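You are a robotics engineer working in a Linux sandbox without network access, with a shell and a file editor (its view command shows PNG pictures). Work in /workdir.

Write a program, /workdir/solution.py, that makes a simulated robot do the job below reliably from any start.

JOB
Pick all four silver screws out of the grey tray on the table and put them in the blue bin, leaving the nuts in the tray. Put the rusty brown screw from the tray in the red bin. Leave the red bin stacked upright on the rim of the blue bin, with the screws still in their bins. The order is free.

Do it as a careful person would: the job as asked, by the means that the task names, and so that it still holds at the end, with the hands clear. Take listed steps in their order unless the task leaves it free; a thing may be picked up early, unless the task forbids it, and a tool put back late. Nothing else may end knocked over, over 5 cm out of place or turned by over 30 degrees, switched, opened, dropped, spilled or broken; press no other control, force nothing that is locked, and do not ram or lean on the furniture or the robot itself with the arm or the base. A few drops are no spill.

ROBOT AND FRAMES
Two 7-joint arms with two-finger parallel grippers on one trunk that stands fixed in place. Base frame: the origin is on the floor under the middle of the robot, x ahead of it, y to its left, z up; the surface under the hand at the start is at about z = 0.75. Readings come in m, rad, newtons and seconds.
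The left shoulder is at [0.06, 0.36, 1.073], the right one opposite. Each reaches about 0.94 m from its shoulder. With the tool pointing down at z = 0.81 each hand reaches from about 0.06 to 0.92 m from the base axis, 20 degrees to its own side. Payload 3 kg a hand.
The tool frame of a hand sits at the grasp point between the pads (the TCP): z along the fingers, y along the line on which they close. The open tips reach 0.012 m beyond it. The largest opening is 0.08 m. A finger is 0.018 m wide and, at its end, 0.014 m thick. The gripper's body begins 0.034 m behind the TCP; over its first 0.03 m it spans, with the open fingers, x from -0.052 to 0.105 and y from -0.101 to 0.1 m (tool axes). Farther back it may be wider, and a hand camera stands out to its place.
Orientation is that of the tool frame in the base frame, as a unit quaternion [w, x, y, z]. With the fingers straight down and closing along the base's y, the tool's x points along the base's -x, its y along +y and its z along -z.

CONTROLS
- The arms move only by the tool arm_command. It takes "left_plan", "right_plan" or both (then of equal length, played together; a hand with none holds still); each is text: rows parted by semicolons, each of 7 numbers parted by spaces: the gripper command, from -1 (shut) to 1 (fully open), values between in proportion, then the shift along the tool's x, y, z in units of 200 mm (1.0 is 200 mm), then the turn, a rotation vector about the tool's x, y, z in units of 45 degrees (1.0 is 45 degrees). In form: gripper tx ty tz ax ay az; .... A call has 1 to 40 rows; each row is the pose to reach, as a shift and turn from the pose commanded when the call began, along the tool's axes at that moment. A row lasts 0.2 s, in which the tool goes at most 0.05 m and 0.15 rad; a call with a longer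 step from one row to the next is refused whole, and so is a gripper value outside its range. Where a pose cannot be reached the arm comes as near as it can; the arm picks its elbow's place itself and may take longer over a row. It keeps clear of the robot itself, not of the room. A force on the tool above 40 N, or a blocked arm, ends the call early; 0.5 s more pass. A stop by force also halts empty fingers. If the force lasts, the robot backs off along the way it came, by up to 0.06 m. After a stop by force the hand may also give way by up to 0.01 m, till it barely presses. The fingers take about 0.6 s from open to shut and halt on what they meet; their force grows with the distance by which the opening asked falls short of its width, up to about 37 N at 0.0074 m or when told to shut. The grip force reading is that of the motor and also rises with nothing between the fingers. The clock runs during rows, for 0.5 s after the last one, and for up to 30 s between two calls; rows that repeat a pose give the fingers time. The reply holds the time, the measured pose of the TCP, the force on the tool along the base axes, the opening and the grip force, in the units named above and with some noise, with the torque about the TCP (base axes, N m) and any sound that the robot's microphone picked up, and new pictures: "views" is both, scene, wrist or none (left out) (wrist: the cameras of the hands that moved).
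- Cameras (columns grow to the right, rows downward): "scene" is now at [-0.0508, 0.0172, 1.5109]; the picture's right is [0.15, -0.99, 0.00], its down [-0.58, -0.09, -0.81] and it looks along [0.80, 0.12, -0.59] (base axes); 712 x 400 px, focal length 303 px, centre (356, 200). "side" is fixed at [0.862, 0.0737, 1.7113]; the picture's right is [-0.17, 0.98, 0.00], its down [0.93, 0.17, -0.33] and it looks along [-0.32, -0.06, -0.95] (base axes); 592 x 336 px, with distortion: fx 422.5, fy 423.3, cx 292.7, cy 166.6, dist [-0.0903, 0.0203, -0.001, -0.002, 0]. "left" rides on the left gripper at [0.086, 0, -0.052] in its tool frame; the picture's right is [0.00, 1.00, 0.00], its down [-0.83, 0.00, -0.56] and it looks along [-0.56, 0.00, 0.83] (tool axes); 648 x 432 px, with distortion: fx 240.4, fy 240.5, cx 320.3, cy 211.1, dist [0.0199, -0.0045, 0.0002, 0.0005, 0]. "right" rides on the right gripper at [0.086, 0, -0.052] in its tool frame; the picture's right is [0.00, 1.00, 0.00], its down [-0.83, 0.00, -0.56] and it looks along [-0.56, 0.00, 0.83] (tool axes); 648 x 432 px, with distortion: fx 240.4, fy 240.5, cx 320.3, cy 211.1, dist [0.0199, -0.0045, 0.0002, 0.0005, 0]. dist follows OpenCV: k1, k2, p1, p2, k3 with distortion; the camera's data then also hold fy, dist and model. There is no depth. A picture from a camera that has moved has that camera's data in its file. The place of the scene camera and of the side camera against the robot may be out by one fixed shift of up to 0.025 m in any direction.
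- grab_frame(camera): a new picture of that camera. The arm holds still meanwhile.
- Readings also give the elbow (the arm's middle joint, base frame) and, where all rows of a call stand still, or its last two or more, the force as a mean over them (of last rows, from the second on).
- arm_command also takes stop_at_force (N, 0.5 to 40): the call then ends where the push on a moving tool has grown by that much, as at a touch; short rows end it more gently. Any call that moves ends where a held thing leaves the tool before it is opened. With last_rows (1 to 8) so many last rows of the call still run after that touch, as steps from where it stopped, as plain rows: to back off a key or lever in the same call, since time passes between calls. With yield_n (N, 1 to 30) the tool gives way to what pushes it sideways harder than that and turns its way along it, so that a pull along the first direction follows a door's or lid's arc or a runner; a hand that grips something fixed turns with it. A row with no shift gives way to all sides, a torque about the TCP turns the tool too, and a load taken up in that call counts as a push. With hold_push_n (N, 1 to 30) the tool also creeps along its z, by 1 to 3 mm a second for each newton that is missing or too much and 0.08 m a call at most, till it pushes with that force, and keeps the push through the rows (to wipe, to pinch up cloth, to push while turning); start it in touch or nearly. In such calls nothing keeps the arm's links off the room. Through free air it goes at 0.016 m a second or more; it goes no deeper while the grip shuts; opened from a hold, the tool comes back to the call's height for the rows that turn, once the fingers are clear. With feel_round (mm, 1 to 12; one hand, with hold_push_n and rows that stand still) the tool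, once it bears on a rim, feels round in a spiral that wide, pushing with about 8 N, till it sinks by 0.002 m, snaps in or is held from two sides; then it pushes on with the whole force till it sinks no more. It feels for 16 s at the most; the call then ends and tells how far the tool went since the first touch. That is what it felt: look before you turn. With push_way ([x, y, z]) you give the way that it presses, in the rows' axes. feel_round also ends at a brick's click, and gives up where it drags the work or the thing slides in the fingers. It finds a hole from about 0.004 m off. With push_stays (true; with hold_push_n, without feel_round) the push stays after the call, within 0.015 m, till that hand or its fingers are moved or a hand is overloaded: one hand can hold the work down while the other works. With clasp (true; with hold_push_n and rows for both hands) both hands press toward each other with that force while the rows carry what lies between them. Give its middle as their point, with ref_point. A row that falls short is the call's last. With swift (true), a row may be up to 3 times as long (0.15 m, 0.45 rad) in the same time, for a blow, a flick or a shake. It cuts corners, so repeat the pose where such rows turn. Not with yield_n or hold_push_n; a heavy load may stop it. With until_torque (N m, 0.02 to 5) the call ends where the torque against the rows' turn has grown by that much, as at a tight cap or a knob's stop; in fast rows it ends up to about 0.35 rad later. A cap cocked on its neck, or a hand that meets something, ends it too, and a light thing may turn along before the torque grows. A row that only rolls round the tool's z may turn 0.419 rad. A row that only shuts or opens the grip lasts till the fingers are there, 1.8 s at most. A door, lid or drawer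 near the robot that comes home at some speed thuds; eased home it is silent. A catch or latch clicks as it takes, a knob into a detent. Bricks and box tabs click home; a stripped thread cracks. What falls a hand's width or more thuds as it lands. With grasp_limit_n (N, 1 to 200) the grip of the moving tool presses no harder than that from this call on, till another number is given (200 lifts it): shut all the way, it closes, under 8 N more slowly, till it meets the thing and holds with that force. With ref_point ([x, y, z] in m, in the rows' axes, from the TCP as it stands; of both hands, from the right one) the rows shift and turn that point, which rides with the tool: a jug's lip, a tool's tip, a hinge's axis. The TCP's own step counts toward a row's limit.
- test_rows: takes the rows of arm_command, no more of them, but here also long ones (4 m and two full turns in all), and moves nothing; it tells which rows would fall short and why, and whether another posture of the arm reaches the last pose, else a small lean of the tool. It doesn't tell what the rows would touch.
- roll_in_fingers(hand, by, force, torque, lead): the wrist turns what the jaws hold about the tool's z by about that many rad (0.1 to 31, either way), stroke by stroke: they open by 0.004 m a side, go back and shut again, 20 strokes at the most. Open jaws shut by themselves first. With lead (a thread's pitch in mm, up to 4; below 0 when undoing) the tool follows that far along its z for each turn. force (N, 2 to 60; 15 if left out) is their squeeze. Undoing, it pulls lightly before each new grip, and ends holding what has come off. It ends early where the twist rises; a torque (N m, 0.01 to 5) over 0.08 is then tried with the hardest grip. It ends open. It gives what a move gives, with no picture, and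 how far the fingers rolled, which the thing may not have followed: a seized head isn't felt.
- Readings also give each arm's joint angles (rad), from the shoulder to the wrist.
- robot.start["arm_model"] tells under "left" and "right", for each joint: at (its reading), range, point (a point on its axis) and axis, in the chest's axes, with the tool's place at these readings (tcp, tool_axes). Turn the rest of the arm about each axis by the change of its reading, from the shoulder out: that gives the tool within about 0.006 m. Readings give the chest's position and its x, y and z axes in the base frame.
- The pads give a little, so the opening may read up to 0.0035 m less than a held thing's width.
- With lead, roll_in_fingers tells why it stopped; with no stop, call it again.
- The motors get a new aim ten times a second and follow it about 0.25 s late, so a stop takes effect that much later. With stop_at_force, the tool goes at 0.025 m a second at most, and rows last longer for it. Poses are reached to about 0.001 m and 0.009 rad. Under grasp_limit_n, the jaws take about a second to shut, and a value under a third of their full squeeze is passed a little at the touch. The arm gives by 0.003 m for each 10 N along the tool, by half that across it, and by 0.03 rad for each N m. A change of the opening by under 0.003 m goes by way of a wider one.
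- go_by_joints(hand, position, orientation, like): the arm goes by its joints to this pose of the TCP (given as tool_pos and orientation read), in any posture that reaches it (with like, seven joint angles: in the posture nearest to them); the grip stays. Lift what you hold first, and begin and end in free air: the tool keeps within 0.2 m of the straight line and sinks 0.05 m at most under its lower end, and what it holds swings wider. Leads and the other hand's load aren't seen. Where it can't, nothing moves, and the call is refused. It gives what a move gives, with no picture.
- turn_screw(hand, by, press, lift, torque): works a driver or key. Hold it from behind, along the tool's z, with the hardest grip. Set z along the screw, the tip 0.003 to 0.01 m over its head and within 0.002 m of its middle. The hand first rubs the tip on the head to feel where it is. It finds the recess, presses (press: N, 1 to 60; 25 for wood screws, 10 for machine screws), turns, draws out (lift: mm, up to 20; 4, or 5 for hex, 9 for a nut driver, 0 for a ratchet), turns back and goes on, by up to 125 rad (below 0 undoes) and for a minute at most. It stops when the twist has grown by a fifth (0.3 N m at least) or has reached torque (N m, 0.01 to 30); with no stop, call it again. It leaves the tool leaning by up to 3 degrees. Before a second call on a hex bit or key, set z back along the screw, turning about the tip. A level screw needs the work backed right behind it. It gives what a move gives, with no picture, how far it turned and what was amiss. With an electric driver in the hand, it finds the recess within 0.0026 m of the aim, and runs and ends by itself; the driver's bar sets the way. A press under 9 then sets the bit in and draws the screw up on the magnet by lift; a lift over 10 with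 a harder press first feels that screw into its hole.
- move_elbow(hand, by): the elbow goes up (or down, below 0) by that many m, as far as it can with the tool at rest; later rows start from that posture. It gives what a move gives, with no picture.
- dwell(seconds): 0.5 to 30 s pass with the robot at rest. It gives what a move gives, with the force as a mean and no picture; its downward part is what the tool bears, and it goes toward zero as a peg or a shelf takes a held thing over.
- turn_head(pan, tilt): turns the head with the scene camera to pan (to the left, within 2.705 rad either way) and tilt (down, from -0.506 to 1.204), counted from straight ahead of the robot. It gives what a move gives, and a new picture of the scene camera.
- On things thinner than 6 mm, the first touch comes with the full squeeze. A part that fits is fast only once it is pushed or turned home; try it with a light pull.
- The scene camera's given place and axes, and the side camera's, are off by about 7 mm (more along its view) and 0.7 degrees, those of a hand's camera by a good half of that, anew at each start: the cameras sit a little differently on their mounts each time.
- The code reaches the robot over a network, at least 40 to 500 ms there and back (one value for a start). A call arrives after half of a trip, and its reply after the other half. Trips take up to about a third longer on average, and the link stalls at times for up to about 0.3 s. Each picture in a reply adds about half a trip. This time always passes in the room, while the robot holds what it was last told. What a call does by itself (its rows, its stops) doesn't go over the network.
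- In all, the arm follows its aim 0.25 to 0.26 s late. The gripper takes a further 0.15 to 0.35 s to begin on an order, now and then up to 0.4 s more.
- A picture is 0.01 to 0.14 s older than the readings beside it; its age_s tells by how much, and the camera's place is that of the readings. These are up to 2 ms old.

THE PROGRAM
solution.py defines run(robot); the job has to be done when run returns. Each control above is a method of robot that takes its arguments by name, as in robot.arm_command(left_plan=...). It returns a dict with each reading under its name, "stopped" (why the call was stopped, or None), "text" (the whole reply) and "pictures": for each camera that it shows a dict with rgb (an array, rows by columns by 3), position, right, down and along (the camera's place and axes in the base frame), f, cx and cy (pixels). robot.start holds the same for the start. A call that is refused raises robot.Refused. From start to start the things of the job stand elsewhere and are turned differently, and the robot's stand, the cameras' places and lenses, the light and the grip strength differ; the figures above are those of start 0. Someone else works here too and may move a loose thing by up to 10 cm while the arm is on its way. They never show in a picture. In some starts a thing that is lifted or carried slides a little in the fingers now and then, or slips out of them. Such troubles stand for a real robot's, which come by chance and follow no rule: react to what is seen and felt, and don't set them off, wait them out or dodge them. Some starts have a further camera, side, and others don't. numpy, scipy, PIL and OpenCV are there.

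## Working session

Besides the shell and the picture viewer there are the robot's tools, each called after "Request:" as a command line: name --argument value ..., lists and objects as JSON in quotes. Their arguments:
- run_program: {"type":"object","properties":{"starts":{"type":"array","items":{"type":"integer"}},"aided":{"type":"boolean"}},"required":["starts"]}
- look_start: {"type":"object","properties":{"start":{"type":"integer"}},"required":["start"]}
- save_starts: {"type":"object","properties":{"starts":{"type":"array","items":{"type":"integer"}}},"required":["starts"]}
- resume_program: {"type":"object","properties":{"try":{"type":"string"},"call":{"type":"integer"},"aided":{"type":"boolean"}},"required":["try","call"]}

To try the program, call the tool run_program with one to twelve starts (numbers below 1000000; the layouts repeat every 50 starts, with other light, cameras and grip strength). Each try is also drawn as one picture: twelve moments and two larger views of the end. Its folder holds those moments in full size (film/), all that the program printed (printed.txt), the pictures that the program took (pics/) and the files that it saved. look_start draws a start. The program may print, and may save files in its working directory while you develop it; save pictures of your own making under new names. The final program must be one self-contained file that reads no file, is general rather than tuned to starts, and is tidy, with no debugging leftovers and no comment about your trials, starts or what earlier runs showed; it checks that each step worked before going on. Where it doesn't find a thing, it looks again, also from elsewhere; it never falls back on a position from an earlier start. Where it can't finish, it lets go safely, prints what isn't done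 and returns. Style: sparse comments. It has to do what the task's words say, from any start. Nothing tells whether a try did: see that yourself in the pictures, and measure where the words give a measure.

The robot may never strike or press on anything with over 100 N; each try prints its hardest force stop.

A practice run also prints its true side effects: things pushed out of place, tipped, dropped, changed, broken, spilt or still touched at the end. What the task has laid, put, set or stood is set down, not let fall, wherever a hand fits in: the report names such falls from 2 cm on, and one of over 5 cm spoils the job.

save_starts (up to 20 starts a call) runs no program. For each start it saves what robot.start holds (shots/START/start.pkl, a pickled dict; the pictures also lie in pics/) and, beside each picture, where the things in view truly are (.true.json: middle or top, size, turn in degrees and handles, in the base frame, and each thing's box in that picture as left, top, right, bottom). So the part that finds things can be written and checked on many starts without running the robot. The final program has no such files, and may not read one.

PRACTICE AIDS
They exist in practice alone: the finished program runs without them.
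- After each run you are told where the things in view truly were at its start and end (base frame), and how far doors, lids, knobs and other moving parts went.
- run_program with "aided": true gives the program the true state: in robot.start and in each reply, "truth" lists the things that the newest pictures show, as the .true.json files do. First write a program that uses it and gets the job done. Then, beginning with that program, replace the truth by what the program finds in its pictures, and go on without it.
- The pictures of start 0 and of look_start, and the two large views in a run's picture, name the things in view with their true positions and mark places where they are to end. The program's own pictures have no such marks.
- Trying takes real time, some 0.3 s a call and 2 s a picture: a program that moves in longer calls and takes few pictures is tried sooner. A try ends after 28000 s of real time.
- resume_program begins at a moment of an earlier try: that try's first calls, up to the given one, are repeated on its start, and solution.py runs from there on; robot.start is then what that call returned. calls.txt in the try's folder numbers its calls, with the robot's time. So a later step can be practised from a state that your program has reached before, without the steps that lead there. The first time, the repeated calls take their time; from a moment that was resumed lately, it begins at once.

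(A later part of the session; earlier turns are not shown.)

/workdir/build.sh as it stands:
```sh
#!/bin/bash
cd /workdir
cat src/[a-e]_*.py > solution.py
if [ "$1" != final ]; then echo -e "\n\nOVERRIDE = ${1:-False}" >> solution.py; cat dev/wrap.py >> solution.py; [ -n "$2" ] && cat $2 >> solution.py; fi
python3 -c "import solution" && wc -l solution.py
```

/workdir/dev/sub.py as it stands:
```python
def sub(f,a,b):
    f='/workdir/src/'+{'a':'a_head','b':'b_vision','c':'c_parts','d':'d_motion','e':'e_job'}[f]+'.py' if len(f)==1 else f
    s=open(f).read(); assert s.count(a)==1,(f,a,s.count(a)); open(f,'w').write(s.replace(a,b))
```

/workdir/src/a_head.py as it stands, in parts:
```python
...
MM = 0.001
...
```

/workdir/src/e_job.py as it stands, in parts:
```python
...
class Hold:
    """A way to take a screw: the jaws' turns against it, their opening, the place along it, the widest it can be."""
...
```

```bash
cd /workdir && python3 - <<'EOF'
import sys; sys.path.insert(0,'/workdir/dev')
from sub import sub
sub('c','screw.score > 0.38','screw.score > 0.35')
sub('e',' < 5 * MM and part.score > 0.42:',' < 5 * MM:')
sub('e','Hold([0, 180], 17, 9, 13, 1)','Hold([0, 180], 19, 9, 13, 1)')
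EOF
./build.sh False
```

```text
1350 solution.py
```

Request:
run_program --starts '[3,14,22,8,11,13]' --aided true

```text
start 3: the program ran to its end; ended at 679 s after 385 calls; force stops 0; side effects: screw was dropped, not set down; button head screw was let fall 7 cm into its place; picture: runs/011_start3/film.png
truly, at the start (base frame, m): button head screw middle [0.781, -0.04, 0.826], turned -90.0 degrees; blue parts bin middle [0.859, 0.184, 0.787], turned -28.0 degrees; button head screw middle [0.769, -0.16, 0.819], turned -90.0 degrees; button head screw middle [0.841, -0.16, 0.826], turned -90.0 degrees; button head screw middle [0.889, -0.16, 0.819], turned -90.0 degrees; rusty screw middle [0.769, -0.1, 0.819], turned -90.0 degrees; red parts bin middle [0.656, 0.265, 0.787], turned 99.0 degrees; blue bin's stacking rim top [0.859, 0.185, 0.819], turned -28.0 degrees; grey tray middle [0.831, -0.1, 0.809], turned -90.0 degrees; foam insert middle [0.831, -0.1, 0.784], turned -90.0 degrees; hex nut middle [0.857, -0.068, 0.817], turned -105.0 degrees; hex nut middle [0.866, -0.087, 0.817], turned -71.0 degrees; hex nut middle [0.883, -0.085, 0.817], turned -48.0 degrees
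truly, at the end (base frame, m): blue parts bin middle [0.856, 0.186, 0.787], turned -27.0 degrees; red parts bin middle [0.855, 0.185, 0.857], turned -27.0 degrees; blue bin's stacking rim top [0.857, 0.186, 0.819], turned -27.0 degrees; scale power key middle [0.522, -0.599, 0.784], slid to -0.0 (shut 0.0, open 0.002); scale tare key middle [0.522, -0.635, 0.784], slid to -0.0 (shut 0.0, open 0.002); gauge lifting knob middle [0.55, -0.865, 0.919], slid to -0.0 (shut 0.0, open 0.025); scale part dial middle [0.531, -0.742, 0.793], turned to -45.0 degrees (shut -45.0, open 45.0); gauge power key middle [0.535, -0.865, 0.886], slid to -0.0 (shut 0.0, open 0.002); pick-up magnet middle [0.63, 0.51, 0.783], turned -90.0 degrees; counting scale middle [0.62, -0.67, 0.782], turned -90.0 degrees; tapped test plate middle [0.61, 0.69, 0.76], turned -90.0 degrees
truly, parts that move: scale power key slides from 0 (shut) to 2 (open) mm: -0 at the start, -0 to -0 on the way, -0 at the end; scale tare key slides from 0 (shut) to 2 (open) mm: -0 at the start, -0 to -0 on the way, -0 at the end; gauge lifting knob slides from 0 (shut) to 25 (open) mm: -0 at the start, -0 to -0 on the way, -0 at the end; scale part dial turns from -45 (shut) to 45 (open) degrees: -45 at the start, -45 to -45 on the way, -45 at the end; top right small parts cabinet drawer slides from 0 (shut) to 125 (open) mm: 0 at the start, 0 to 0 on the way, 0 at the end; middle right small parts cabinet drawer slides from 0 (shut) to 125 (open) mm: 0 at the start, 0 to 0 on the way, 0 at the end; top third small parts cabinet drawer slides from 0 (shut) to 125 (open) mm: 0 at the start, 0 to 0 on the way, 0 at the end; bottom right small parts cabinet drawer slides from 0 (shut) to 125 (open) mm: 0 at the start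, 0 to 0 on the way, 0 at the end
the load|the table was not felt under the load|the table was not felt under the load|the table was not felt under the load|the fingers did not close on a screw|the fingers did not close on a screw|the fingers did not close on a screw|the fingers did not close on a screw|the fingers did not close on a screw|check [ 0.9 -0.5  0.1  0.1 -0.5 -0.2] 0|Not done: 1 silver screw(s) not put in the blue bin.
cpu 40 views 89

start 14: the program ran to its end; ended at 935 s after 483 calls; force stops 0; side effects: button head screw was let fall 3 cm into its place; picture: runs/011_start14/film.png
truly, at the start (base frame, m): button head screw middle [0.7, -0.096, 0.826], turned -90.0 degrees; blue parts bin middle [0.89, 0.123, 0.787], turned 32.0 degrees; button head screw middle [0.688, -0.216, 0.819], turned -90.0 degrees; button head screw middle [0.76, -0.216, 0.826], turned -90.0 degrees; button head screw middle [0.808, -0.216, 0.819], turned -90.0 degrees; rusty screw middle [0.688, -0.156, 0.819], turned -90.0 degrees; red parts bin middle [0.314, 0.09, 0.787], turned -166.0 degrees; blue bin's stacking rim top [0.889, 0.124, 0.819], turned 32.0 degrees; scale power key middle [0.472, -0.549, 0.784], slid to -0.0 (shut 0.0, open 0.002); scale tare key middle [0.472, -0.585, 0.784], slid to -0.0 (shut 0.0, open 0.002); counting scale middle [0.57, -0.62, 0.782], turned -90.0 degrees; hex nut middle [0.805, -0.084, 0.817], turned -39.0 degrees; grey tray middle [0.75, -0.156, 0.809], turned -90.0 degrees; hex nut middle [0.798, -0.099, 0.817], turned -62.0 degrees; hex nut middle [0.776, -0.124, 0.817], turned -105.0 degrees; hex nut middle [0.785, -0.143, 0.817], turned -71.0 degrees
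truly, at the end (base frame, m): blue parts bin middle [0.89, 0.123, 0.787], turned 32.0 degrees; red parts bin middle [0.432, 0.147, 0.787], turned 30.0 degrees; blue bin's stacking rim top [0.889, 0.124, 0.819], turned 32.0 degrees; gauge lifting knob middle [0.5, -0.815, 0.919], slid to -0.0 (shut 0.0, open 0.025); scale power key middle [0.472, -0.549, 0.784], slid to -0.0 (shut 0.0, open 0.002); scale tare key middle [0.472, -0.585, 0.784], slid to -0.0 (shut 0.0, open 0.002); gauge power key middle [0.485, -0.815, 0.886], slid to -0.0 (shut 0.0, open 0.002); scale part dial middle [0.481, -0.692, 0.793], turned to -45.0 degrees (shut -45.0, open 45.0); counting scale middle [0.57, -0.62, 0.782], turned -90.0 degrees; pick-up magnet middle [0.58, 0.56, 0.783], turned -90.0 degrees; thickness gauge middle [0.525, -0.815, 0.842], turned -90.0 degrees; tapped test plate middle [0.56, 0.74, 0.76], turned -90.0 degrees
truly, parts that move: scale power key slides from 0 (shut) to 2 (open) mm: -0 at the start, -0 to -0 on the way, -0 at the end; scale tare key slides from 0 (shut) to 2 (open) mm: -0 at the start, -0 to -0 on the way, -0 at the end; gauge lifting knob slides from 0 (shut) to 25 (open) mm: -0 at the start, -0 to -0 on the way, -0 at the end; scale part dial turns from -45 (shut) to 45 (open) degrees: -45 at the start, -45 to -45 on the way, -45 at the end; top right small parts cabinet drawer slides from 0 (shut) to 125 (open) mm: 0 at the start, 0 to 0 on the way, 0 at the end; middle right small parts cabinet drawer slides from 0 (shut) to 125 (open) mm: 0 at the start, 0 to 0 on the way, 0 at the end; bottom right small parts cabinet drawer slides from 0 (shut) to 125 (open) mm: 0 at the start, 0 to 0 on the way, 0 at the end; gauge power key slides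 from 0 (shut) to 2 (open) mm: -0 at the start, -0 to -0 on the way, -0 at the end
 one was seen|no screw lies where one was seen|the left arm cannot get there|the left arm cannot get there|the left arm cannot get there|the left arm cannot get there|the left arm cannot get there|the left arm cannot get there|the left arm cannot get there|the left arm cannot get there|the left arm cannot get there|the left arm cannot get there|Not done: the red bin is not stacked on the blue bin.
cpu 45 views 110

start 22: the program ran to its end; ended at 506 s after 226 calls; force stops 0; side effects: none; picture: runs/011_start22/film.png
truly, at the start (base frame, m): button head screw middle [0.75, -0.09, 0.826], turned -90.0 degrees; blue parts bin middle [0.692, 0.155, 0.787], turned -164.0 degrees; button head screw middle [0.738, -0.21, 0.819], turned -90.0 degrees; button head screw middle [0.81, -0.21, 0.826], turned -90.0 degrees; button head screw middle [0.858, -0.21, 0.819], turned -90.0 degrees; rusty screw middle [0.738, -0.15, 0.819], turned -90.0 degrees; red parts bin middle [0.545, 0.117, 0.787], turned 5.0 degrees; blue bin's stacking rim top [0.692, 0.154, 0.819], turned -164.0 degrees; grey tray middle [0.8, -0.15, 0.809], turned -90.0 degrees; scale power key middle [0.522, -0.549, 0.784], slid to -0.0 (shut 0.0, open 0.002); foam insert middle [0.8, -0.15, 0.784], turned -90.0 degrees; hex nut middle [0.826, -0.118, 0.817], turned -105.0 degrees; hex nut middle [0.835, -0.137, 0.817], turned -71.0 degrees; hex nut middle [0.852, -0.135, 0.817], turned -48.0 degrees; scale tare key middle [0.522, -0.585, 0.784], slid to -0.0 (shut 0.0, open 0.002); hex nut middle [0.857, -0.124, 0.817], turned -85.0 degrees
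truly, at the end (base frame, m): button head screw middle [0.661, 0.181, 0.757], turned -82.0 degrees; blue parts bin middle [0.694, 0.156, 0.787], turned -164.0 degrees; button head screw middle [0.697, 0.173, 0.757], turned 76.0 degrees; button head screw middle [0.691, 0.181, 0.757], turned 70.0 degrees; button head screw middle [0.681, 0.126, 0.757], turned -142.0 degrees; rusty screw middle [0.685, 0.18, 0.827], turned 135.0 degrees; red parts bin middle [0.694, 0.156, 0.857], turned -164.0 degrees; blue bin's stacking rim top [0.694, 0.154, 0.819], turned -164.0 degrees; gauge lifting knob middle [0.55, -0.815, 0.919], slid to -0.0 (shut 0.0, open 0.025); scale power key middle [0.522, -0.549, 0.784], slid to -0.0 (shut 0.0, open 0.002); scale tare key middle [0.522, -0.585, 0.784], slid to -0.0 (shut 0.0, open 0.002); gauge power key middle [0.535, -0.815, 0.886], slid to -0.0 (shut 0.0, open 0.002); scale part dial middle [0.531, -0.692, 0.793], turned to -45.0 degrees (shut -45.0, open 45.0); counting scale middle [0.62, -0.62, 0.782], turned -90.0 degrees; pick-up magnet middle [0.63, 0.56, 0.783], turned -90.0 degrees; yellow test screw middle [0.556, 0.722, 0.754], turned -120.0 degrees
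truly, parts that move: scale power key slides from 0 (shut) to 2 (open) mm: -0 at the start, -0 to -0 on the way, -0 at the end; scale tare key slides from 0 (shut) to 2 (open) mm: -0 at the start, -0 to -0 on the way, -0 at the end; gauge lifting knob slides from 0 (shut) to 25 (open) mm: -0 at the start, -0 to -0 on the way, -0 at the end; scale part dial turns from -45 (shut) to 45 (open) degrees: -45 at the start, -45 to -45 on the way, -45 at the end; top right small parts cabinet drawer slides from 0 (shut) to 125 (open) mm: 0 at the start, 0 to 0 on the way, 0 at the end; gauge power key slides from 0 (shut) to 2 (open) mm: -0 at the start, -0 to -0 on the way, -0 at the end
check [-0.1 -0.3 -0.1 -0.7  0.4  0.3] 0
cpu 25 views 51

start 8: the program ran to its end; ended at 347 s after 190 calls; force stops 0; side effects: button head screw was let fall 3 cm into its place; picture: runs/011_start8/film.png
truly, at the start (base frame, m): button head screw middle [0.7, 0.158, 0.826], turned -90.0 degrees; blue parts bin middle [0.777, 0.465, 0.787], turned -12.0 degrees; button head screw middle [0.688, 0.038, 0.819], turned -90.0 degrees; button head screw middle [0.76, 0.038, 0.826], turned -90.0 degrees; button head screw middle [0.808, 0.038, 0.819], turned -90.0 degrees; rusty screw middle [0.688, 0.098, 0.819], turned -90.0 degrees; red parts bin middle [0.398, 0.546, 0.787], turned 6.0 degrees; blue bin's stacking rim top [0.777, 0.466, 0.819], turned -12.0 degrees; pick-up magnet middle [0.58, 0.61, 0.783], turned -90.0 degrees; grey tray middle [0.75, 0.098, 0.809], turned -90.0 degrees; foam insert middle [0.75, 0.098, 0.784], turned -90.0 degrees; hex nut middle [0.776, 0.13, 0.817], turned -105.0 degrees; hex nut middle [0.785, 0.111, 0.817],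 turned -71.0 degrees; hex nut middle [0.802, 0.113, 0.817], turned -48.0 degrees; hex nut middle [0.807, 0.124, 0.817], turned -85.0 degrees; hex nut middle [0.798, 0.155, 0.817], turned -62.0 degrees
truly, at the end (base frame, m): blue parts bin middle [0.774, 0.465, 0.787], turned -12.0 degrees; button head screw middle [0.772, 0.443, 0.757], turned 76.0 degrees; button head screw middle [0.774, 0.428, 0.765], turned -88.0 degrees; button head screw middle [0.799, 0.453, 0.757], turned 59.0 degrees; rusty screw middle [0.773, 0.442, 0.827], turned 73.0 degrees; red parts bin middle [0.774, 0.465, 0.857], turned -12.0 degrees; blue bin's stacking rim top [0.774, 0.466, 0.819], turned -12.0 degrees; gauge lifting knob middle [0.5, -0.765, 0.919], slid to -0.0 (shut 0.0, open 0.025); gauge power key middle [0.485, -0.765, 0.886], slid to -0.0 (shut 0.0, open 0.002); scale tare key middle [0.472, -0.535, 0.784], slid to -0.0 (shut 0.0, open 0.002); scale part dial middle [0.481, -0.642, 0.793], turned to -45.0 degrees (shut -45.0, open 45.0); scale power key middle [0.472, -0.499, 0.784], slid to -0.0 (shut 0.0, open 0.002); counting scale middle [0.57, -0.57, 0.782], turned -90.0 degrees; thickness gauge middle [0.525, -0.765, 0.842], turned -90.0 degrees; pick-up magnet middle [0.58, 0.61, 0.783], turned -90.0 degrees
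truly, parts that move: scale tare key slides from 0 (shut) to 2 (open) mm: -0 at the start, -0 to -0 on the way, -0 at the end; scale power key slides from 0 (shut) to 2 (open) mm: -0 at the start, -0 to -0 on the way, -0 at the end; gauge lifting knob slides from 0 (shut) to 25 (open) mm: -0 at the start, -0 to -0 on the way, -0 at the end; scale part dial turns from -45 (shut) to 45 (open) degrees: -45 at the start, -45 to -45 on the way, -45 at the end; top right small parts cabinet drawer slides from 0 (shut) to 125 (open) mm: 0 at the start, 0 to 0 on the way, 0 at the end; middle right small parts cabinet drawer slides from 0 (shut) to 125 (open) mm: 0 at the start, 0 to 0 on the way, 0 at the end; top third small parts cabinet drawer slides from 0 (shut) to 125 (open) mm: 0 at the start, 0 to 0 on the way, 0 at the end; middle third small parts cabinet drawer slides from 0 (shut) to 125 (open) mm: 0 at the start, 0 to 0 on the way, 0 at the end
check [-0.1  0.6 -0.8  0.  -0.5 -0.1] 0
cpu 23 views 45

start 11: the program ran to its end; ended at 447 s after 250 calls; force stops 0; side effects: none; picture: runs/011_start11/film.png
truly, at the start (base frame, m): button head screw middle [0.653, -0.14, 0.826], turned -90.0 degrees; blue parts bin middle [0.707, 0.139, 0.787], turned 71.0 degrees; button head screw middle [0.641, -0.26, 0.819], turned -90.0 degrees; button head screw middle [0.713, -0.26, 0.826], turned -90.0 degrees; button head screw middle [0.761, -0.26, 0.819], turned -90.0 degrees; rusty screw middle [0.641, -0.2, 0.819], turned -90.0 degrees; red parts bin middle [0.501, 0.198, 0.787], turned -143.0 degrees; blue bin's stacking rim top [0.706, 0.14, 0.819], turned 71.0 degrees; hex nut middle [0.729, -0.168, 0.817], turned -105.0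 degrees; grey tray middle [0.703, -0.2, 0.809], turned -90.0 degrees; hex nut middle [0.738, -0.187, 0.817], turned -71.0 degrees; foam insert middle [0.703, -0.2, 0.784], turned -90.0 degrees; hex nut middle [0.755, -0.185, 0.817], turned -48.0 degrees; hex nut middle [0.751, -0.143, 0.817], turned -62.0 degrees; hex nut middle [0.76, -0.174, 0.817], turned -85.0 degrees; hex nut middle [0.758, -0.128, 0.817], turned -39.0 degrees
truly, at the end (base frame, m): blue parts bin middle [0.709, 0.144, 0.787], turned 71.0 degrees; button head screw middle [0.734, 0.154, 0.757], turned -170.0 degrees; button head screw middle [0.743, 0.118, 0.757], turned 168.0 degrees; button head screw middle [0.734, 0.125, 0.758], turned -24.0 degrees; rusty screw middle [0.733, 0.134, 0.827], turned 159.0 degrees; red parts bin middle [0.709, 0.144, 0.857], turned 71.0 degrees; blue bin's stacking rim top [0.708, 0.145, 0.819], turned 71.0 degrees; scale power key middle [0.622, -0.699, 0.784], slid to -0.0 (shut 0.0, open 0.002)
truly, parts that move: scale power key slides from 0 (shut) to 2 (open) mm: -0 at the start, -0 to -0 on the way, -0 at the end; scale tare key slides from 0 (shut) to 2 (open) mm: -0 at the start, -0 to -0 on the way, -0 at the end; top right small parts cabinet drawer slides from 0 (shut) to 125 (open) mm: 0 at the start, 0 to 0 on the way, 0 at the end; middle right small parts cabinet drawer slides from 0 (shut) to 125 (open) mm: 0 at the start, 0 to 0 on the way, 0 at the end; bottom right small parts cabinet drawer slides from 0 (shut) to 125 (open) mm: 0 at the start, 0 to 0 on the way, 0 at the end; bottom third small parts cabinet drawer slides from 0 (shut) to 125 (open) mm: 0 at the start, 0 to 0 on the way, 0 at the end
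the fingers did not close on a screw|the red bin's feet did not sink into the blue bin's rim|the red bin's feet did not sink into the blue bin's rim|check [ 0.1 -1.1 -0.9  0.   0.3 -0.3] 0
cpu 27 views 56

start 13: the program ran to its end; ended at 369 s after 307 calls; force stops 0; side effects: none; picture: runs/011_start13/film.png
truly, at the start (base frame, m): button head screw middle [0.542, 0.01, 0.826], turned -90.0 degrees; blue parts bin middle [0.634, 0.315, 0.787], turned -43.0 degrees; button head screw middle [0.53, -0.11, 0.819], turned -90.0 degrees; button head screw middle [0.602, -0.11, 0.826], turned -90.0 degrees; button head screw middle [0.65, -0.11, 0.819], turned -90.0 degrees; rusty screw middle [0.53, -0.05, 0.819], turned -90.0 degrees; red parts bin middle [0.365, 0.278, 0.787], turned -103.0 degrees; blue bin's stacking rim top [0.635, 0.316, 0.819], turned -43.0 degrees; hex nut middle [0.627, -0.037, 0.817], turned -71.0 degrees; grey tray middle [0.592, -0.05, 0.809], turned -90.0 degrees; hex nut middle [0.618, -0.018, 0.817], turned -105.0 degrees; hex nut middle [0.644, -0.035, 0.817], turned -48.0 degrees; foam insert middle [0.592, -0.05, 0.784], turned -90.0 degrees; hex nut middle [0.649, -0.024, 0.817], turned -85.0 degrees; hex nut middle [0.64, 0.007, 0.817], turned -62.0 degrees; hex nut middle [0.669, -0.009, 0.82], turned -139.0 degrees
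truly, at the end (base frame, m): blue parts bin middle [0.634, 0.315, 0.787], turned -43.0 degrees; rusty screw middle [0.278, 0.121, 0.754], turned -63.0 degrees; red parts bin middle [0.365, 0.278, 0.787], turned -103.0 degrees; blue bin's stacking rim top [0.635, 0.316, 0.819], turned -43.0 degrees; gauge lifting knob middle [0.5, -0.815, 0.919], slid to -0.0 (shut 0.0, open 0.025); scale power key middle [0.472, -0.549, 0.784], slid to -0.0 (shut 0.0, open 0.002); scale tare key middle [0.472, -0.585, 0.784], slid to -0.0 (shut 0.0, open 0.002); grey tray middle [0.592, -0.05, 0.809], turned -90.0 degrees; foam insert middle [0.593, -0.049, 0.784], turned -90.0 degrees; gauge power key middle [0.486, -0.815, 0.886], slid to -0.0 (shut 0.0, open 0.002); scale part dial middle [0.481, -0.692, 0.793], turned to -45.0 degrees (shut -45.0, open 45.0); counting scale middle [0.57, -0.62, 0.782], turned -90.0 degrees; thickness gauge middle [0.525, -0.815, 0.842], turned -90.0 degrees
truly, parts that move: scale power key slides from 0 (shut) to 2 (open) mm: -0 at the start, -0 to -0 on the way, -0 at the end; scale tare key slides from 0 (shut) to 2 (open) mm: -0 at the start, -0 to -0 on the way, -0 at the end; scale part dial turns from -45 (shut) to 45 (open) degrees: -45 at the start, -45 to -45 on the way, -45 at the end; top right small parts cabinet drawer slides from 0 (shut) to 125 (open) mm: 0 at the start, 0 to 0 on the way, 0 at the end; middle right small parts cabinet drawer slides from 0 (shut) to 125 (open) mm: 0 at the start, 0 to 0 on the way, 0 at the end; gauge lifting knob slides from 0 (shut) to 25 (open) mm: -0 at the start, -0 to -0 on the way, -0 at the end; bottom right small parts cabinet drawer slides from 0 (shut) to 125 (open) mm: 0 at the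 start, 0 to 0 on the way, 0 at the end; gauge power key slides from 0 (shut) to 2 (open) mm: -0 at the start, -0 to -0 on the way, -0 at the end
goal|the left arm did not get to its goal|the left arm did not get to its goal|the left arm cannot get there|the left arm cannot get there|the left arm cannot get there|the left arm cannot get there|the left arm cannot get there|the left arm cannot get there|the left arm did not get to its goal|Not done: 1 rusty screw(s) not put in the red bin.|Not done: the red bin is not stacked on the blue bin.
cpu 28 views 49
```

```bash
cd /workdir; ls; wc -l src/*.py dev/wrap.py; cat src/a_head.py src/b_vision.py
```

```text
build.sh
dev
mont.py
pics
runs
shots
solution.py
src
start0
summ.py
v
  148 src/a_head.py
  300 src/b_vision.py
   92 src/c_parts.py
  207 src/d_motion.py
  442 src/e_job.py
  158 dev/wrap.py
 1347 total
"""Sort the screws from the tray into the two bins and stack the red bin on the blue one."""
import itertools

import cv2
import numpy as np
from scipy.optimize import least_squares
from scipy.spatial.transform import Rotation

MM = 0.001
DEG = np.pi / 180
X, Y, UP = np.eye(3)
DOWN = np.diag([-1.0, 1.0, -1.0])
TABLE = 0.75
TALL = TABLE + 0.27

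TRAY_OUTER = np.array([199, 149]) * MM
TRAY_INNER = np.array([183, 134]) * MM
TRAY_RIM, FOAM = 118.5 * MM, 64 * MM

# A bin's frame: x toward its low front, z up from the middle of its footprint.
BIN_FRONT = [(48, 75), (53, 72.7), (60, 68.7), (65.6, 63), (71, 55), (75.5, 46), (83.3, 30)]
BIN_RIM, BIN_LEDGE, BIN_FLOOR = 75 * MM, 69.5 * MM, 3 * MM
BIN_FOOT = 47.5 * MM


class Trouble(Exception):
    """A step did not work; the caller may try again."""


# ---------------------------------------------------------------- geometry

def turn(vector):
    return Rotation.from_rotvec(vector).as_matrix()


def about(axis, angle):
    return turn(np.multiply.outer(angle, axis))


def rotation_vector(R):
    return Rotation.from_matrix(R).as_rotvec()


def wrap(angle):
    return (angle + np.pi) % (2 * np.pi) - np.pi


def norm(vector):
    return np.linalg.norm(vector, axis=-1)


def grid(*axes):
    return np.array(list(itertools.product(*axes)), float)


def span(limit, step):
    return np.arange(-limit, limit + step / 2, step)


class Pose:
    """One pose, or an array of them."""

    def __init__(self, p, R):
        self.p, self.R = np.array(p, float), np.array(R, float)

    def __getitem__(self, index):
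        return Pose(self.p[index], self.R[index])

    def __matmul__(self, other):
        return Pose(self.p + (self.R @ other.p[..., None])[..., 0], self.R @ other.R)

    def apply(self, points):
        turned = points @ np.swapaxes(self.R, -1, -2)
        return turned + (self.p if self.p.ndim < 2 or np.ndim(points) < 2 else self.p[:, None])

    def local(self, points):
        return (points - self.p) @ self.R

    def inverse(self):
        return Pose(-self.R.T @ self.p, self.R.T)

    def shifted(self, shift):
        return Pose(self.p + shift, self.R)

    def nudged(self, step):
        """Shifted by step[:3] and turned by step[3:] in its own axes."""
        step = np.asarray(step, float)
        return self @ Pose(step[..., :3], turn(step[..., 3:]))

    def step_to(self, other):
        return np.concatenate([self.local(other.p), rotation_vector(self.R.T @ other.R)], axis=-1)


def prism(outline, axis, low, high):
    return np.vstack([np.insert(np.array(outline, float), axis, end, axis=1) for end in (low, high)])


def bin_pieces():
    """Convex pieces that together give a bin's outline."""
    corner = [(-73.5 - 11.5 * np.sin(a), 39.5 + 11.5 * np.cos(a)) for a in np.linspace(0, np.pi / 2, 5)]
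    edge = [[a, b, (b[0] - 4, b[1] - 3), (a[0] - 4, a[1] - 3)] for a, b in zip(BIN_FRONT, BIN_FRONT[1:])]
    cheek = [(u - 1, z - 1) for u, z in BIN_FRONT[:-1]] + [(76, 36), (40, 39.5), (40, 68)]
    pieces = [prism([(u, s * v) for u, v in corner + [(-70, 51)] for s in (1, -1)], 2, 68, 75),
              prism([(-75, 0), (52, 0), (81.5, 28), (72, 46), (-75, 46)], 1, -41, 41),
              prism([(-78, 0), (-70, 0), (-70, 68), (-78, 68)], 1, -38, 38),
              np.vstack([prism(edge[-1], 1, -51, 51), prism([(85, 21.5), (80, 21.5)], 1, -43, 43)])]
    for s in (1, -1):
        pieces += [prism([(-74, 68), (-74, 75), (48, 75), (48, 68)], 1, s * 38, s * 51),
                   prism([(-75, 0), (45, 0), (45, 68), (-75, 68)], 1, s * 38, s * 41),
                   prism(cheek, 1, s * 38, s * 48.4)]
        pieces += [prism(quad, 1, s * 44, s * 51) for quad in edge[:-1]]
        pieces += [prism([(u - 10.5, s * 40), (u - 4, s * 47.8), (u + 4, s * 47.8), (u + 10.5, s * 40)], 2, 0, 68)
                   for u in (-62, -12, 38)]
    return [piece * MM for piece in pieces]


def rod(*rings):
    """Corners of a body of revolution about x, from (place, radius) pairs in mm."""
    return np.array([(x, r * np.cos(a), r * np.sin(a)) for x, r in rings for a in np.arange(12) * 30 * DEG]) * MM


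def frame(x, y, behind):
    """Points round a rectangle that lies `behind` mm behind the TCP."""
    xs, ys = (np.linspace(low, high, int(np.ceil((high - low) / 8)) + 1) for low, high in (x, y))
    return np.vstack([grid(xs, y, [-behind]), grid(x, ys[1:-1], [-behind])]) * MM


def fingers(opening):
    pad = opening / 2 / MM
    one = np.vstack([frame((-9, 9), (pad, pad + 14), -12), frame((-10, 10), (pad, pad + 17), 4),
                     frame((-11, 11), (pad, pad + 26), 18), frame((-11, 11), (pad, pad + 26), 34)])
    return [one, one * [1, -1, 1]]


def attitudes(yaw, pitch=0.0, roll=0.0):
    """The tool pointing down, rolled about its x, pitched, then yawed."""
    return about(UP, yaw) @ about(Y, pitch) @ about(X, roll) @ DOWN


HAND = np.vstack([frame((-17, 17), (-95, 95), 34), frame((-23, 23), (-101, 101), 41),
                  frame((-32, 32), (-101, 101), 72), frame((-52, -20), (-20, 20), 44.5),
                  frame((45, 65), (-10, 10), 72), frame((70, 104), (-20, 20), 49),
                  rod((-110, 50), (-170, 55), (-230, 60))[:, ::-1]])
CAMERA = np.array([86, 0, -52]) * MM
TIP = 12 * MM
NOTHING = np.zeros((0, 3))
YAWS = np.arange(0, 360, 15) * DEG


# ---------------------------------------------------------------- pictures

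def disc(radius):
    return cv2.getStructuringElement(cv2.MORPH_ELLIPSE, (2 * radius + 1, 2 * radius + 1))


def morph(mask, operation, radius):
    return cv2.morphologyEx(mask.astype(np.uint8), operation, disc(radius)) > 0


def sample(image, pixels, outside=0.0):
    flat = np.asarray(pixels, np.float32).reshape(-1, 2)
    padded = np.resize(flat, (len(flat) // 1024 + 1, 1024, 2))
    values = cv2.remap(image.astype(np.float32), padded, None, cv2.INTER_LINEAR,
                       borderMode=cv2.BORDER_CONSTANT, borderValue=outside)
    return values.ravel()[:len(flat)].reshape(np.shape(pixels)[:-1])


def blobs(mask, least):
    _, labels, stats, _ = cv2.connectedComponentsWithStats(mask.astype(np.uint8))
    order = 1 + np.argsort(-stats[1:, cv2.CC_STAT_AREA])
    return [labels == k for k in order if stats[k, cv2.CC_STAT_AREA] >= least]


def centroid(mask):
    moments = cv2.moments(mask.astype(np.uint8))
    return np.array([moments["m10"], moments["m01"]]) / moments["m00"]


def fill(size, outlines):
    mask = np.zeros(size, np.uint8)
    for pixels in outlines:
        cv2.fillConvexPoly(mask, cv2.convexHull(np.round(pixels * 16).astype(np.int32)), 1, shift=4)
    return mask > 0


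def on_bench(point):
    return 0.1 < point[0] < 1.1 and abs(point[1]) < 0.8


class View:
    """A picture with its camera. `mount` corrects the camera's pose; `cover` lists pieces that block the view."""

    def __init__(self, picture, mount=np.zeros(6), cover=()):
        self.rgb = picture["rgb"].astype(np.float32)
        self.light = 255 * (self.rgb / 255) ** 1.6
        axes = np.column_stack([picture[key] for key in ("right", "down", "along")])
        self.pose = Pose(picture["position"], turn(rotation_vector(axes))).nudged(mount)
        self.focal = np.array([picture["f"], picture.get("fy", picture["f"])])
        self.centre = np.array([picture["cx"], picture["cy"]])
        self.dist = np.array(picture.get("dist", np.zeros(5)), float)
        self.covered = morph(self.draw(cover), cv2.MORPH_DILATE, 4)

    def project(self, points):
        q = self.pose.local(points)
        x, y = np.moveaxis(q[..., :2] / np.maximum(q[..., 2:], 1e-3), -1, 0)
        k1, k2, p1, p2, k3 = self.dist
        r2 = np.minimum(x * x + y * y, 3.5)
        gain = 1 + r2 * (k1 + r2 * (k2 + r2 * k3))
        bent = np.stack([x * gain + 2 * p1 * x * y + p2 * (r2 + 2 * x * x),
                         y * gain + 2 * p2 * x * y + p1 * (r2 + 2 * y * y)], -1)
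        return np.clip(bent, -60, 60) * self.focal + self.centre

    def on_level(self, pixels, z):
        flat = ((np.array(pixels, float) - self.centre) / self.focal).reshape(-1, 1, 2)
        flat = cv2.undistortPoints(flat, np.eye(3), self.dist).reshape(-1, 2)
        rays = np.column_stack([flat, np.ones(len(flat))]) @ self.pose.R.T
        return self.pose.p + rays * ((z - self.pose.p[2]) / np.minimum(rays[:, 2:], -1e-3))

    def draw(self, pieces):
        return fill(self.rgb.shape[:2], [self.project(piece) for piece in pieces])

    def shows(self, points):
        return sample(self.covered, self.project(points), 1) == 0

    def wood(self):
        r, g, b = np.moveaxis(cv2.GaussianBlur(self.rgb, (0, 0), 1.0), -1, 0)
        warmth, yellowness = (r - b) / (r + 10), (g - b) / np.maximum(r - b, 1)
        woody = (yellowness > 0.3) & (yellowness < 1.1) & (warmth > 0.1) & ~self.covered
        if woody.mean() < 0.05:
            return np.zeros_like(woody)
        usual = np.median(warmth[woody])
        return woody & (warmth > 0.6 * usual) & (warmth < usual + 0.3)


class Shape:
    """Something whose pose is found by laying its outline on edges in the pictures.

    Subclasses give `tone`, an image that falls across the outline, and `lines`, the outline's
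    straight pieces as (start, end, outward direction)."""

    lines, play = (), 0.0

    def outline(self, view, pose):
        """Points on the outline, in the shape's frame, with their outward normals in the picture."""
        points, normals = [], []
        for start, end, outward in self.lines:
            spots = np.linspace(start, end, 20)
            pixels = view.project(pose.apply(spots))
            across = np.gradient(pixels, axis=0)[:, ::-1] * [1, -1]
            side = np.sign((across * (view.project(pose.apply(spots + outward * MM)) - pixels)).sum(axis=1))
            points.append(spots)
            normals.append(across * (side / (norm(across) + 1e-9))[:, None])
        points, normals = np.vstack(points), np.vstack(normals)
        seen = view.shows(pose.apply(points))
        return points[seen], normals[seen]

    def leaves(self, view, line):
        return 1

    def align(self, view, pose, steps, width):
        """The best of the poses that lie the given steps away."""
        points, normals = self.outline(view, pose)
        if len(points) < 12:
            return pose
        tone = cv2.GaussianBlur(self.tone(view), (0, 0), width / 2)
        poses = pose.nudged(steps)
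        pixels = view.project(poses.apply(points))
        fall = sample(tone, pixels - width * normals, np.nan) - sample(tone, pixels + width * normals, np.nan)
        return poses[np.tanh(np.nan_to_num(fall) / tone.std()).sum(axis=1).argmax()]

    def edges(self, view, pose, reach):
        """Outline points, their normals and the pixel of the edge near each; NaN where there is none."""
        points, normals = self.outline(view, pose)
        if not len(points):
            return points, normals, normals
        pixels = view.project(pose.apply(points))
        steps = span(reach + 2, 0.5)
        line = pixels[:, None] + steps[:, None] * normals[:, None]
        profile = sample(self.tone(view), line, np.nan)
        fall = np.nan_to_num(profile[:, :-2] - profile[:, 2:])
        score = (fall * self.leaves(view, line))[:, 3:-3]
        window = score.argmax(axis=1)[:, None] + np.arange(7)
        weight = np.take_along_axis(fall, window, axis=1)
        weight = np.maximum(weight - 0.4 * weight[:, 3:4], 1e-6)
        offset = (weight * steps[1:-1][window]).sum(axis=1) / weight.sum(axis=1)
        offset[score.max(axis=1) < 3] = np.nan
        return points, normals, pixels + offset[:, None] * normals

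    def refine(self, views, start, slack, reaches=(10, 5, 3, 3)):
        """Best pose near `start`, and the share of the outline that lies on edges there.

        `slack` says how far off `start` may be in each of its six directions."""
        x = np.zeros(6)

        def gaps(x):
            pose = start.nudged(x * slack)
            return np.concatenate([((view.project(pose.apply(points)) - seen) * normals).sum(axis=1)
                                   / np.hypot(1, self.play * view.focal[0] / norm(pose.apply(points) - view.pose.p))
                                   for view, points, normals, seen in found])

        for reach in reaches:
            found = [(view, *self.edges(view, start.nudged(x * slack), reach)) for view in views]
            if np.isfinite(gaps(x)).sum() < 15:
                return start, 0.0
            x = least_squares(lambda x: np.append(np.nan_to_num(gaps(x)), x * 0.5), x, loss="soft_l1",
                              f_scale=max(reach / 8, 0.5), x_scale="jac", max_nfev=15).x
        return start.nudged(x * slack), np.mean(np.abs(gaps(x)) < 1.5)


class Pads(Shape):
    """The seams between the dark pads and the light fingers; they show how a hand camera sits."""

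    SEAMS = np.array([[(7.6, 10.2, 8), (7.6, 10.2, -3)], [(6, 9.7, -4.4), (-8, 9.7, -4.4)]]) * MM

    def tone(self, view):
        return -view.light.mean(axis=2)

    def mount(self, picture, tool, opening):
        view = View(picture)
        to_camera = view.pose.inverse() @ tool
        self.lines = [(*to_camera.apply((seam + Y * opening / 2) * [1, s, 1]), to_camera.R @ Y * s)
                      for seam in self.SEAMS for s in (1, -1)]
        shifts = span(12 * MM, 1.5 * MM)
        rough = self.align(view, view.pose, grid(shifts, shifts, shifts, [0], [0], [0]), 2.5)
        pose, share = self.refine([view], rough, np.repeat([0.01, 0.004], 3), (5, 3, 3))
        return pose.step_to(view.pose), share


class Box(Shape):
    """A container on the table. `patch` is the part of a picture that has its colour."""

    FLAT, FREE = np.array([0.02, 0.02, 0, 0, 0, 0.1]), np.repeat([0.02, 0.1], 3)
    pose, play = None, 0.7 * MM

    def placed(self, pose=None):
        return [(pose or self.pose).apply(piece) for piece in self.pieces]

    def guesses(self, view):
        """Poses at which the box covers a patch of its colour, best first."""
        level, ranked = TABLE + self.patch_level, []
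        for blob in blobs(self.patch(view) & ~view.covered, 150)[:4]:
            middle = view.on_level(centroid(blob), level)[0]
            for yaw in self.yaws if on_bench(middle) else ():
                pose = Pose([*middle[:2], TABLE], about(UP, yaw))
                for _ in range(4):
                    shape = self.shape(view, pose) & ~view.covered
                    if shape.any():
                        pose = pose.shifted(middle - view.on_level(centroid(shape), level)[0])
                ranked.append(((shape & blob).sum() / (shape | blob).sum(), pose))
        best = []
        for overlap, pose in sorted(ranked, key=lambda item: -item[0]):
            if overlap > 0.5 and all(np.trace(pose.R.T @ other.R) < 2.5 for other in best):
                best.append(pose)
        return best[:3]

    def fit(self, views, guess):
        shifts = span(20 * MM, 4 * MM)
        rough = self.align(views[-1], guess, grid(shifts, shifts, [0], [0], [0], span(6 * DEG, 2 * DEG)), 4)
        return self.refine(views, rough, self.FLAT)

    def find(self, views, hint):
        """Best pose and its share, starting from the hint and, if need be, from what the last view shows."""
        fits = [self.fit(views, hint)]
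        if fits[0][1] < 0.9 or self.pose is None:
            fits += [self.fit(views, guess) for guess in self.guesses(views[-1])]
        return max(fits, key=lambda fit: fit[1])

    def covers(self, points, margin=0.0):
        return (np.abs(self.pose.local(points)[..., :2]) < self.half + margin).all(axis=-1)


class Bin(Box):
    pieces = bin_pieces()
    yaws = np.arange(0, 360, 10) * DEG
    half, top = np.array([85, 51]) * MM, BIN_RIM
    patch_level, distance = 45 * MM, 0.2

    def __init__(self, colour):
        self.colour, self.name = colour, colour + " bin"

    def relief(self, u, v):
        wall = np.interp(u, *np.transpose(BIN_FRONT) * MM)
        floor = np.interp(u, np.array([45, 70, 71, 76, 85]) * MM, np.array([3, 22, 46, 46, 28]) * MM)
        return np.where((np.abs(v) > 39 * MM) | (u < -75 * MM), wall, floor)

    def tone(self, view):
        return view.light @ np.float32([1, -1.3, 0] if self.colour == "red" else [-1, 0, 1])

    def hue(self, view):
        r, g, b = np.moveaxis(view.rgb, -1, 0)
        if self.colour == "red":
            return (r - g > 0.36 * r + 4) & (g - b < 0.22 * (r - b)) & (r - b > 25)
        return (b - r > 0.25 * b + 10) & (b - g > 0.4 * (b - r)) & (b - g > 25)

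    def patch(self, view):
        return morph(self.hue(view), cv2.MORPH_CLOSE, 2)

    def shape(self, view, pose):
        return view.draw(self.placed(pose))

    def leaves(self, view, line):
        inside = sample(self.hue(view), line)
        return np.pad(inside[:, :-10] - inside[:, 10:], ((0, 0), (4, 4)), "edge") > 0.5

    def outline(self, view, pose):
        points, normals = [np.zeros((0, 3))], [np.zeros((0, 2))]
        for piece in self.pieces:
            pixels = view.project(pose.apply(piece))
            ring = cv2.convexHull(pixels.astype(np.float32), returnPoints=False).ravel()
            for i, j in zip(ring, np.roll(ring, -1)):
                side = pixels[j] - pixels[i]
                count = min(int(norm(side) / 3), 60)
                if count:
                    points.append(np.linspace(piece[i], piece[j], 2 * count + 1)[1::2])
                    normals.append(np.tile([side[1], -side[0]] / norm(side), (count, 1)))
        points, normals = np.vstack(points), np.vstack(normals)
        pixels, shape = view.project(pose.apply(points)), self.shape(view, pose)
        keep = (sample(shape, pixels + 2.2 * normals) < 0.3) & (sample(shape, pixels - 2 * normals) > 0.7)
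        keep &= view.shows(pose.apply(points))
        return points[keep], normals[keep]


class Tray(Box):
    name = "tray"
    pieces = [prism(grid(*np.outer(TRAY_OUTER, [-1, 1])), 2, 0, TRAY_RIM)]
    lines = [(np.append(half * (out + 0.88 * along), TRAY_RIM), np.append(half * (out - 0.88 * along), TRAY_RIM),
              np.append(side * out, 0))
             for half, side in ((TRAY_OUTER, 1), (TRAY_INNER, -1))
             for out, along in (np.eye(2), -np.eye(2), np.eye(2)[::-1], -np.eye(2)[::-1])]
    yaws = np.arange(-90, 90, 10) * DEG
    half, top = TRAY_OUTER, TRAY_RIM
    patch_level, distance = FOAM, 0.25

    def relief(self, u, v):
        return np.where((np.abs(u) < TRAY_INNER[0]) & (np.abs(v) < TRAY_INNER[1]), FOAM, TRAY_RIM)

    def tone(self, view):
        return view.light[..., 2]

    def patch(self, view):
        grey = cv2.medianBlur(view.rgb.max(axis=2).astype(np.uint8), 5)
        return morph(grey < 0.45 * np.percentile(grey, 85), cv2.MORPH_OPEN, 4)

    def shape(self, view, pose, inset=0.0):
        """Where the foam shows: both it and the tray's opening are in the line of sight."""
        corners = grid(*np.outer(TRAY_INNER - inset, [-1, 1]))
        foam, mouth = (view.draw([pose.apply(prism(corners, 2, z, z))]) for z in (FOAM, TRAY_RIM))
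        return foam & mouth
```

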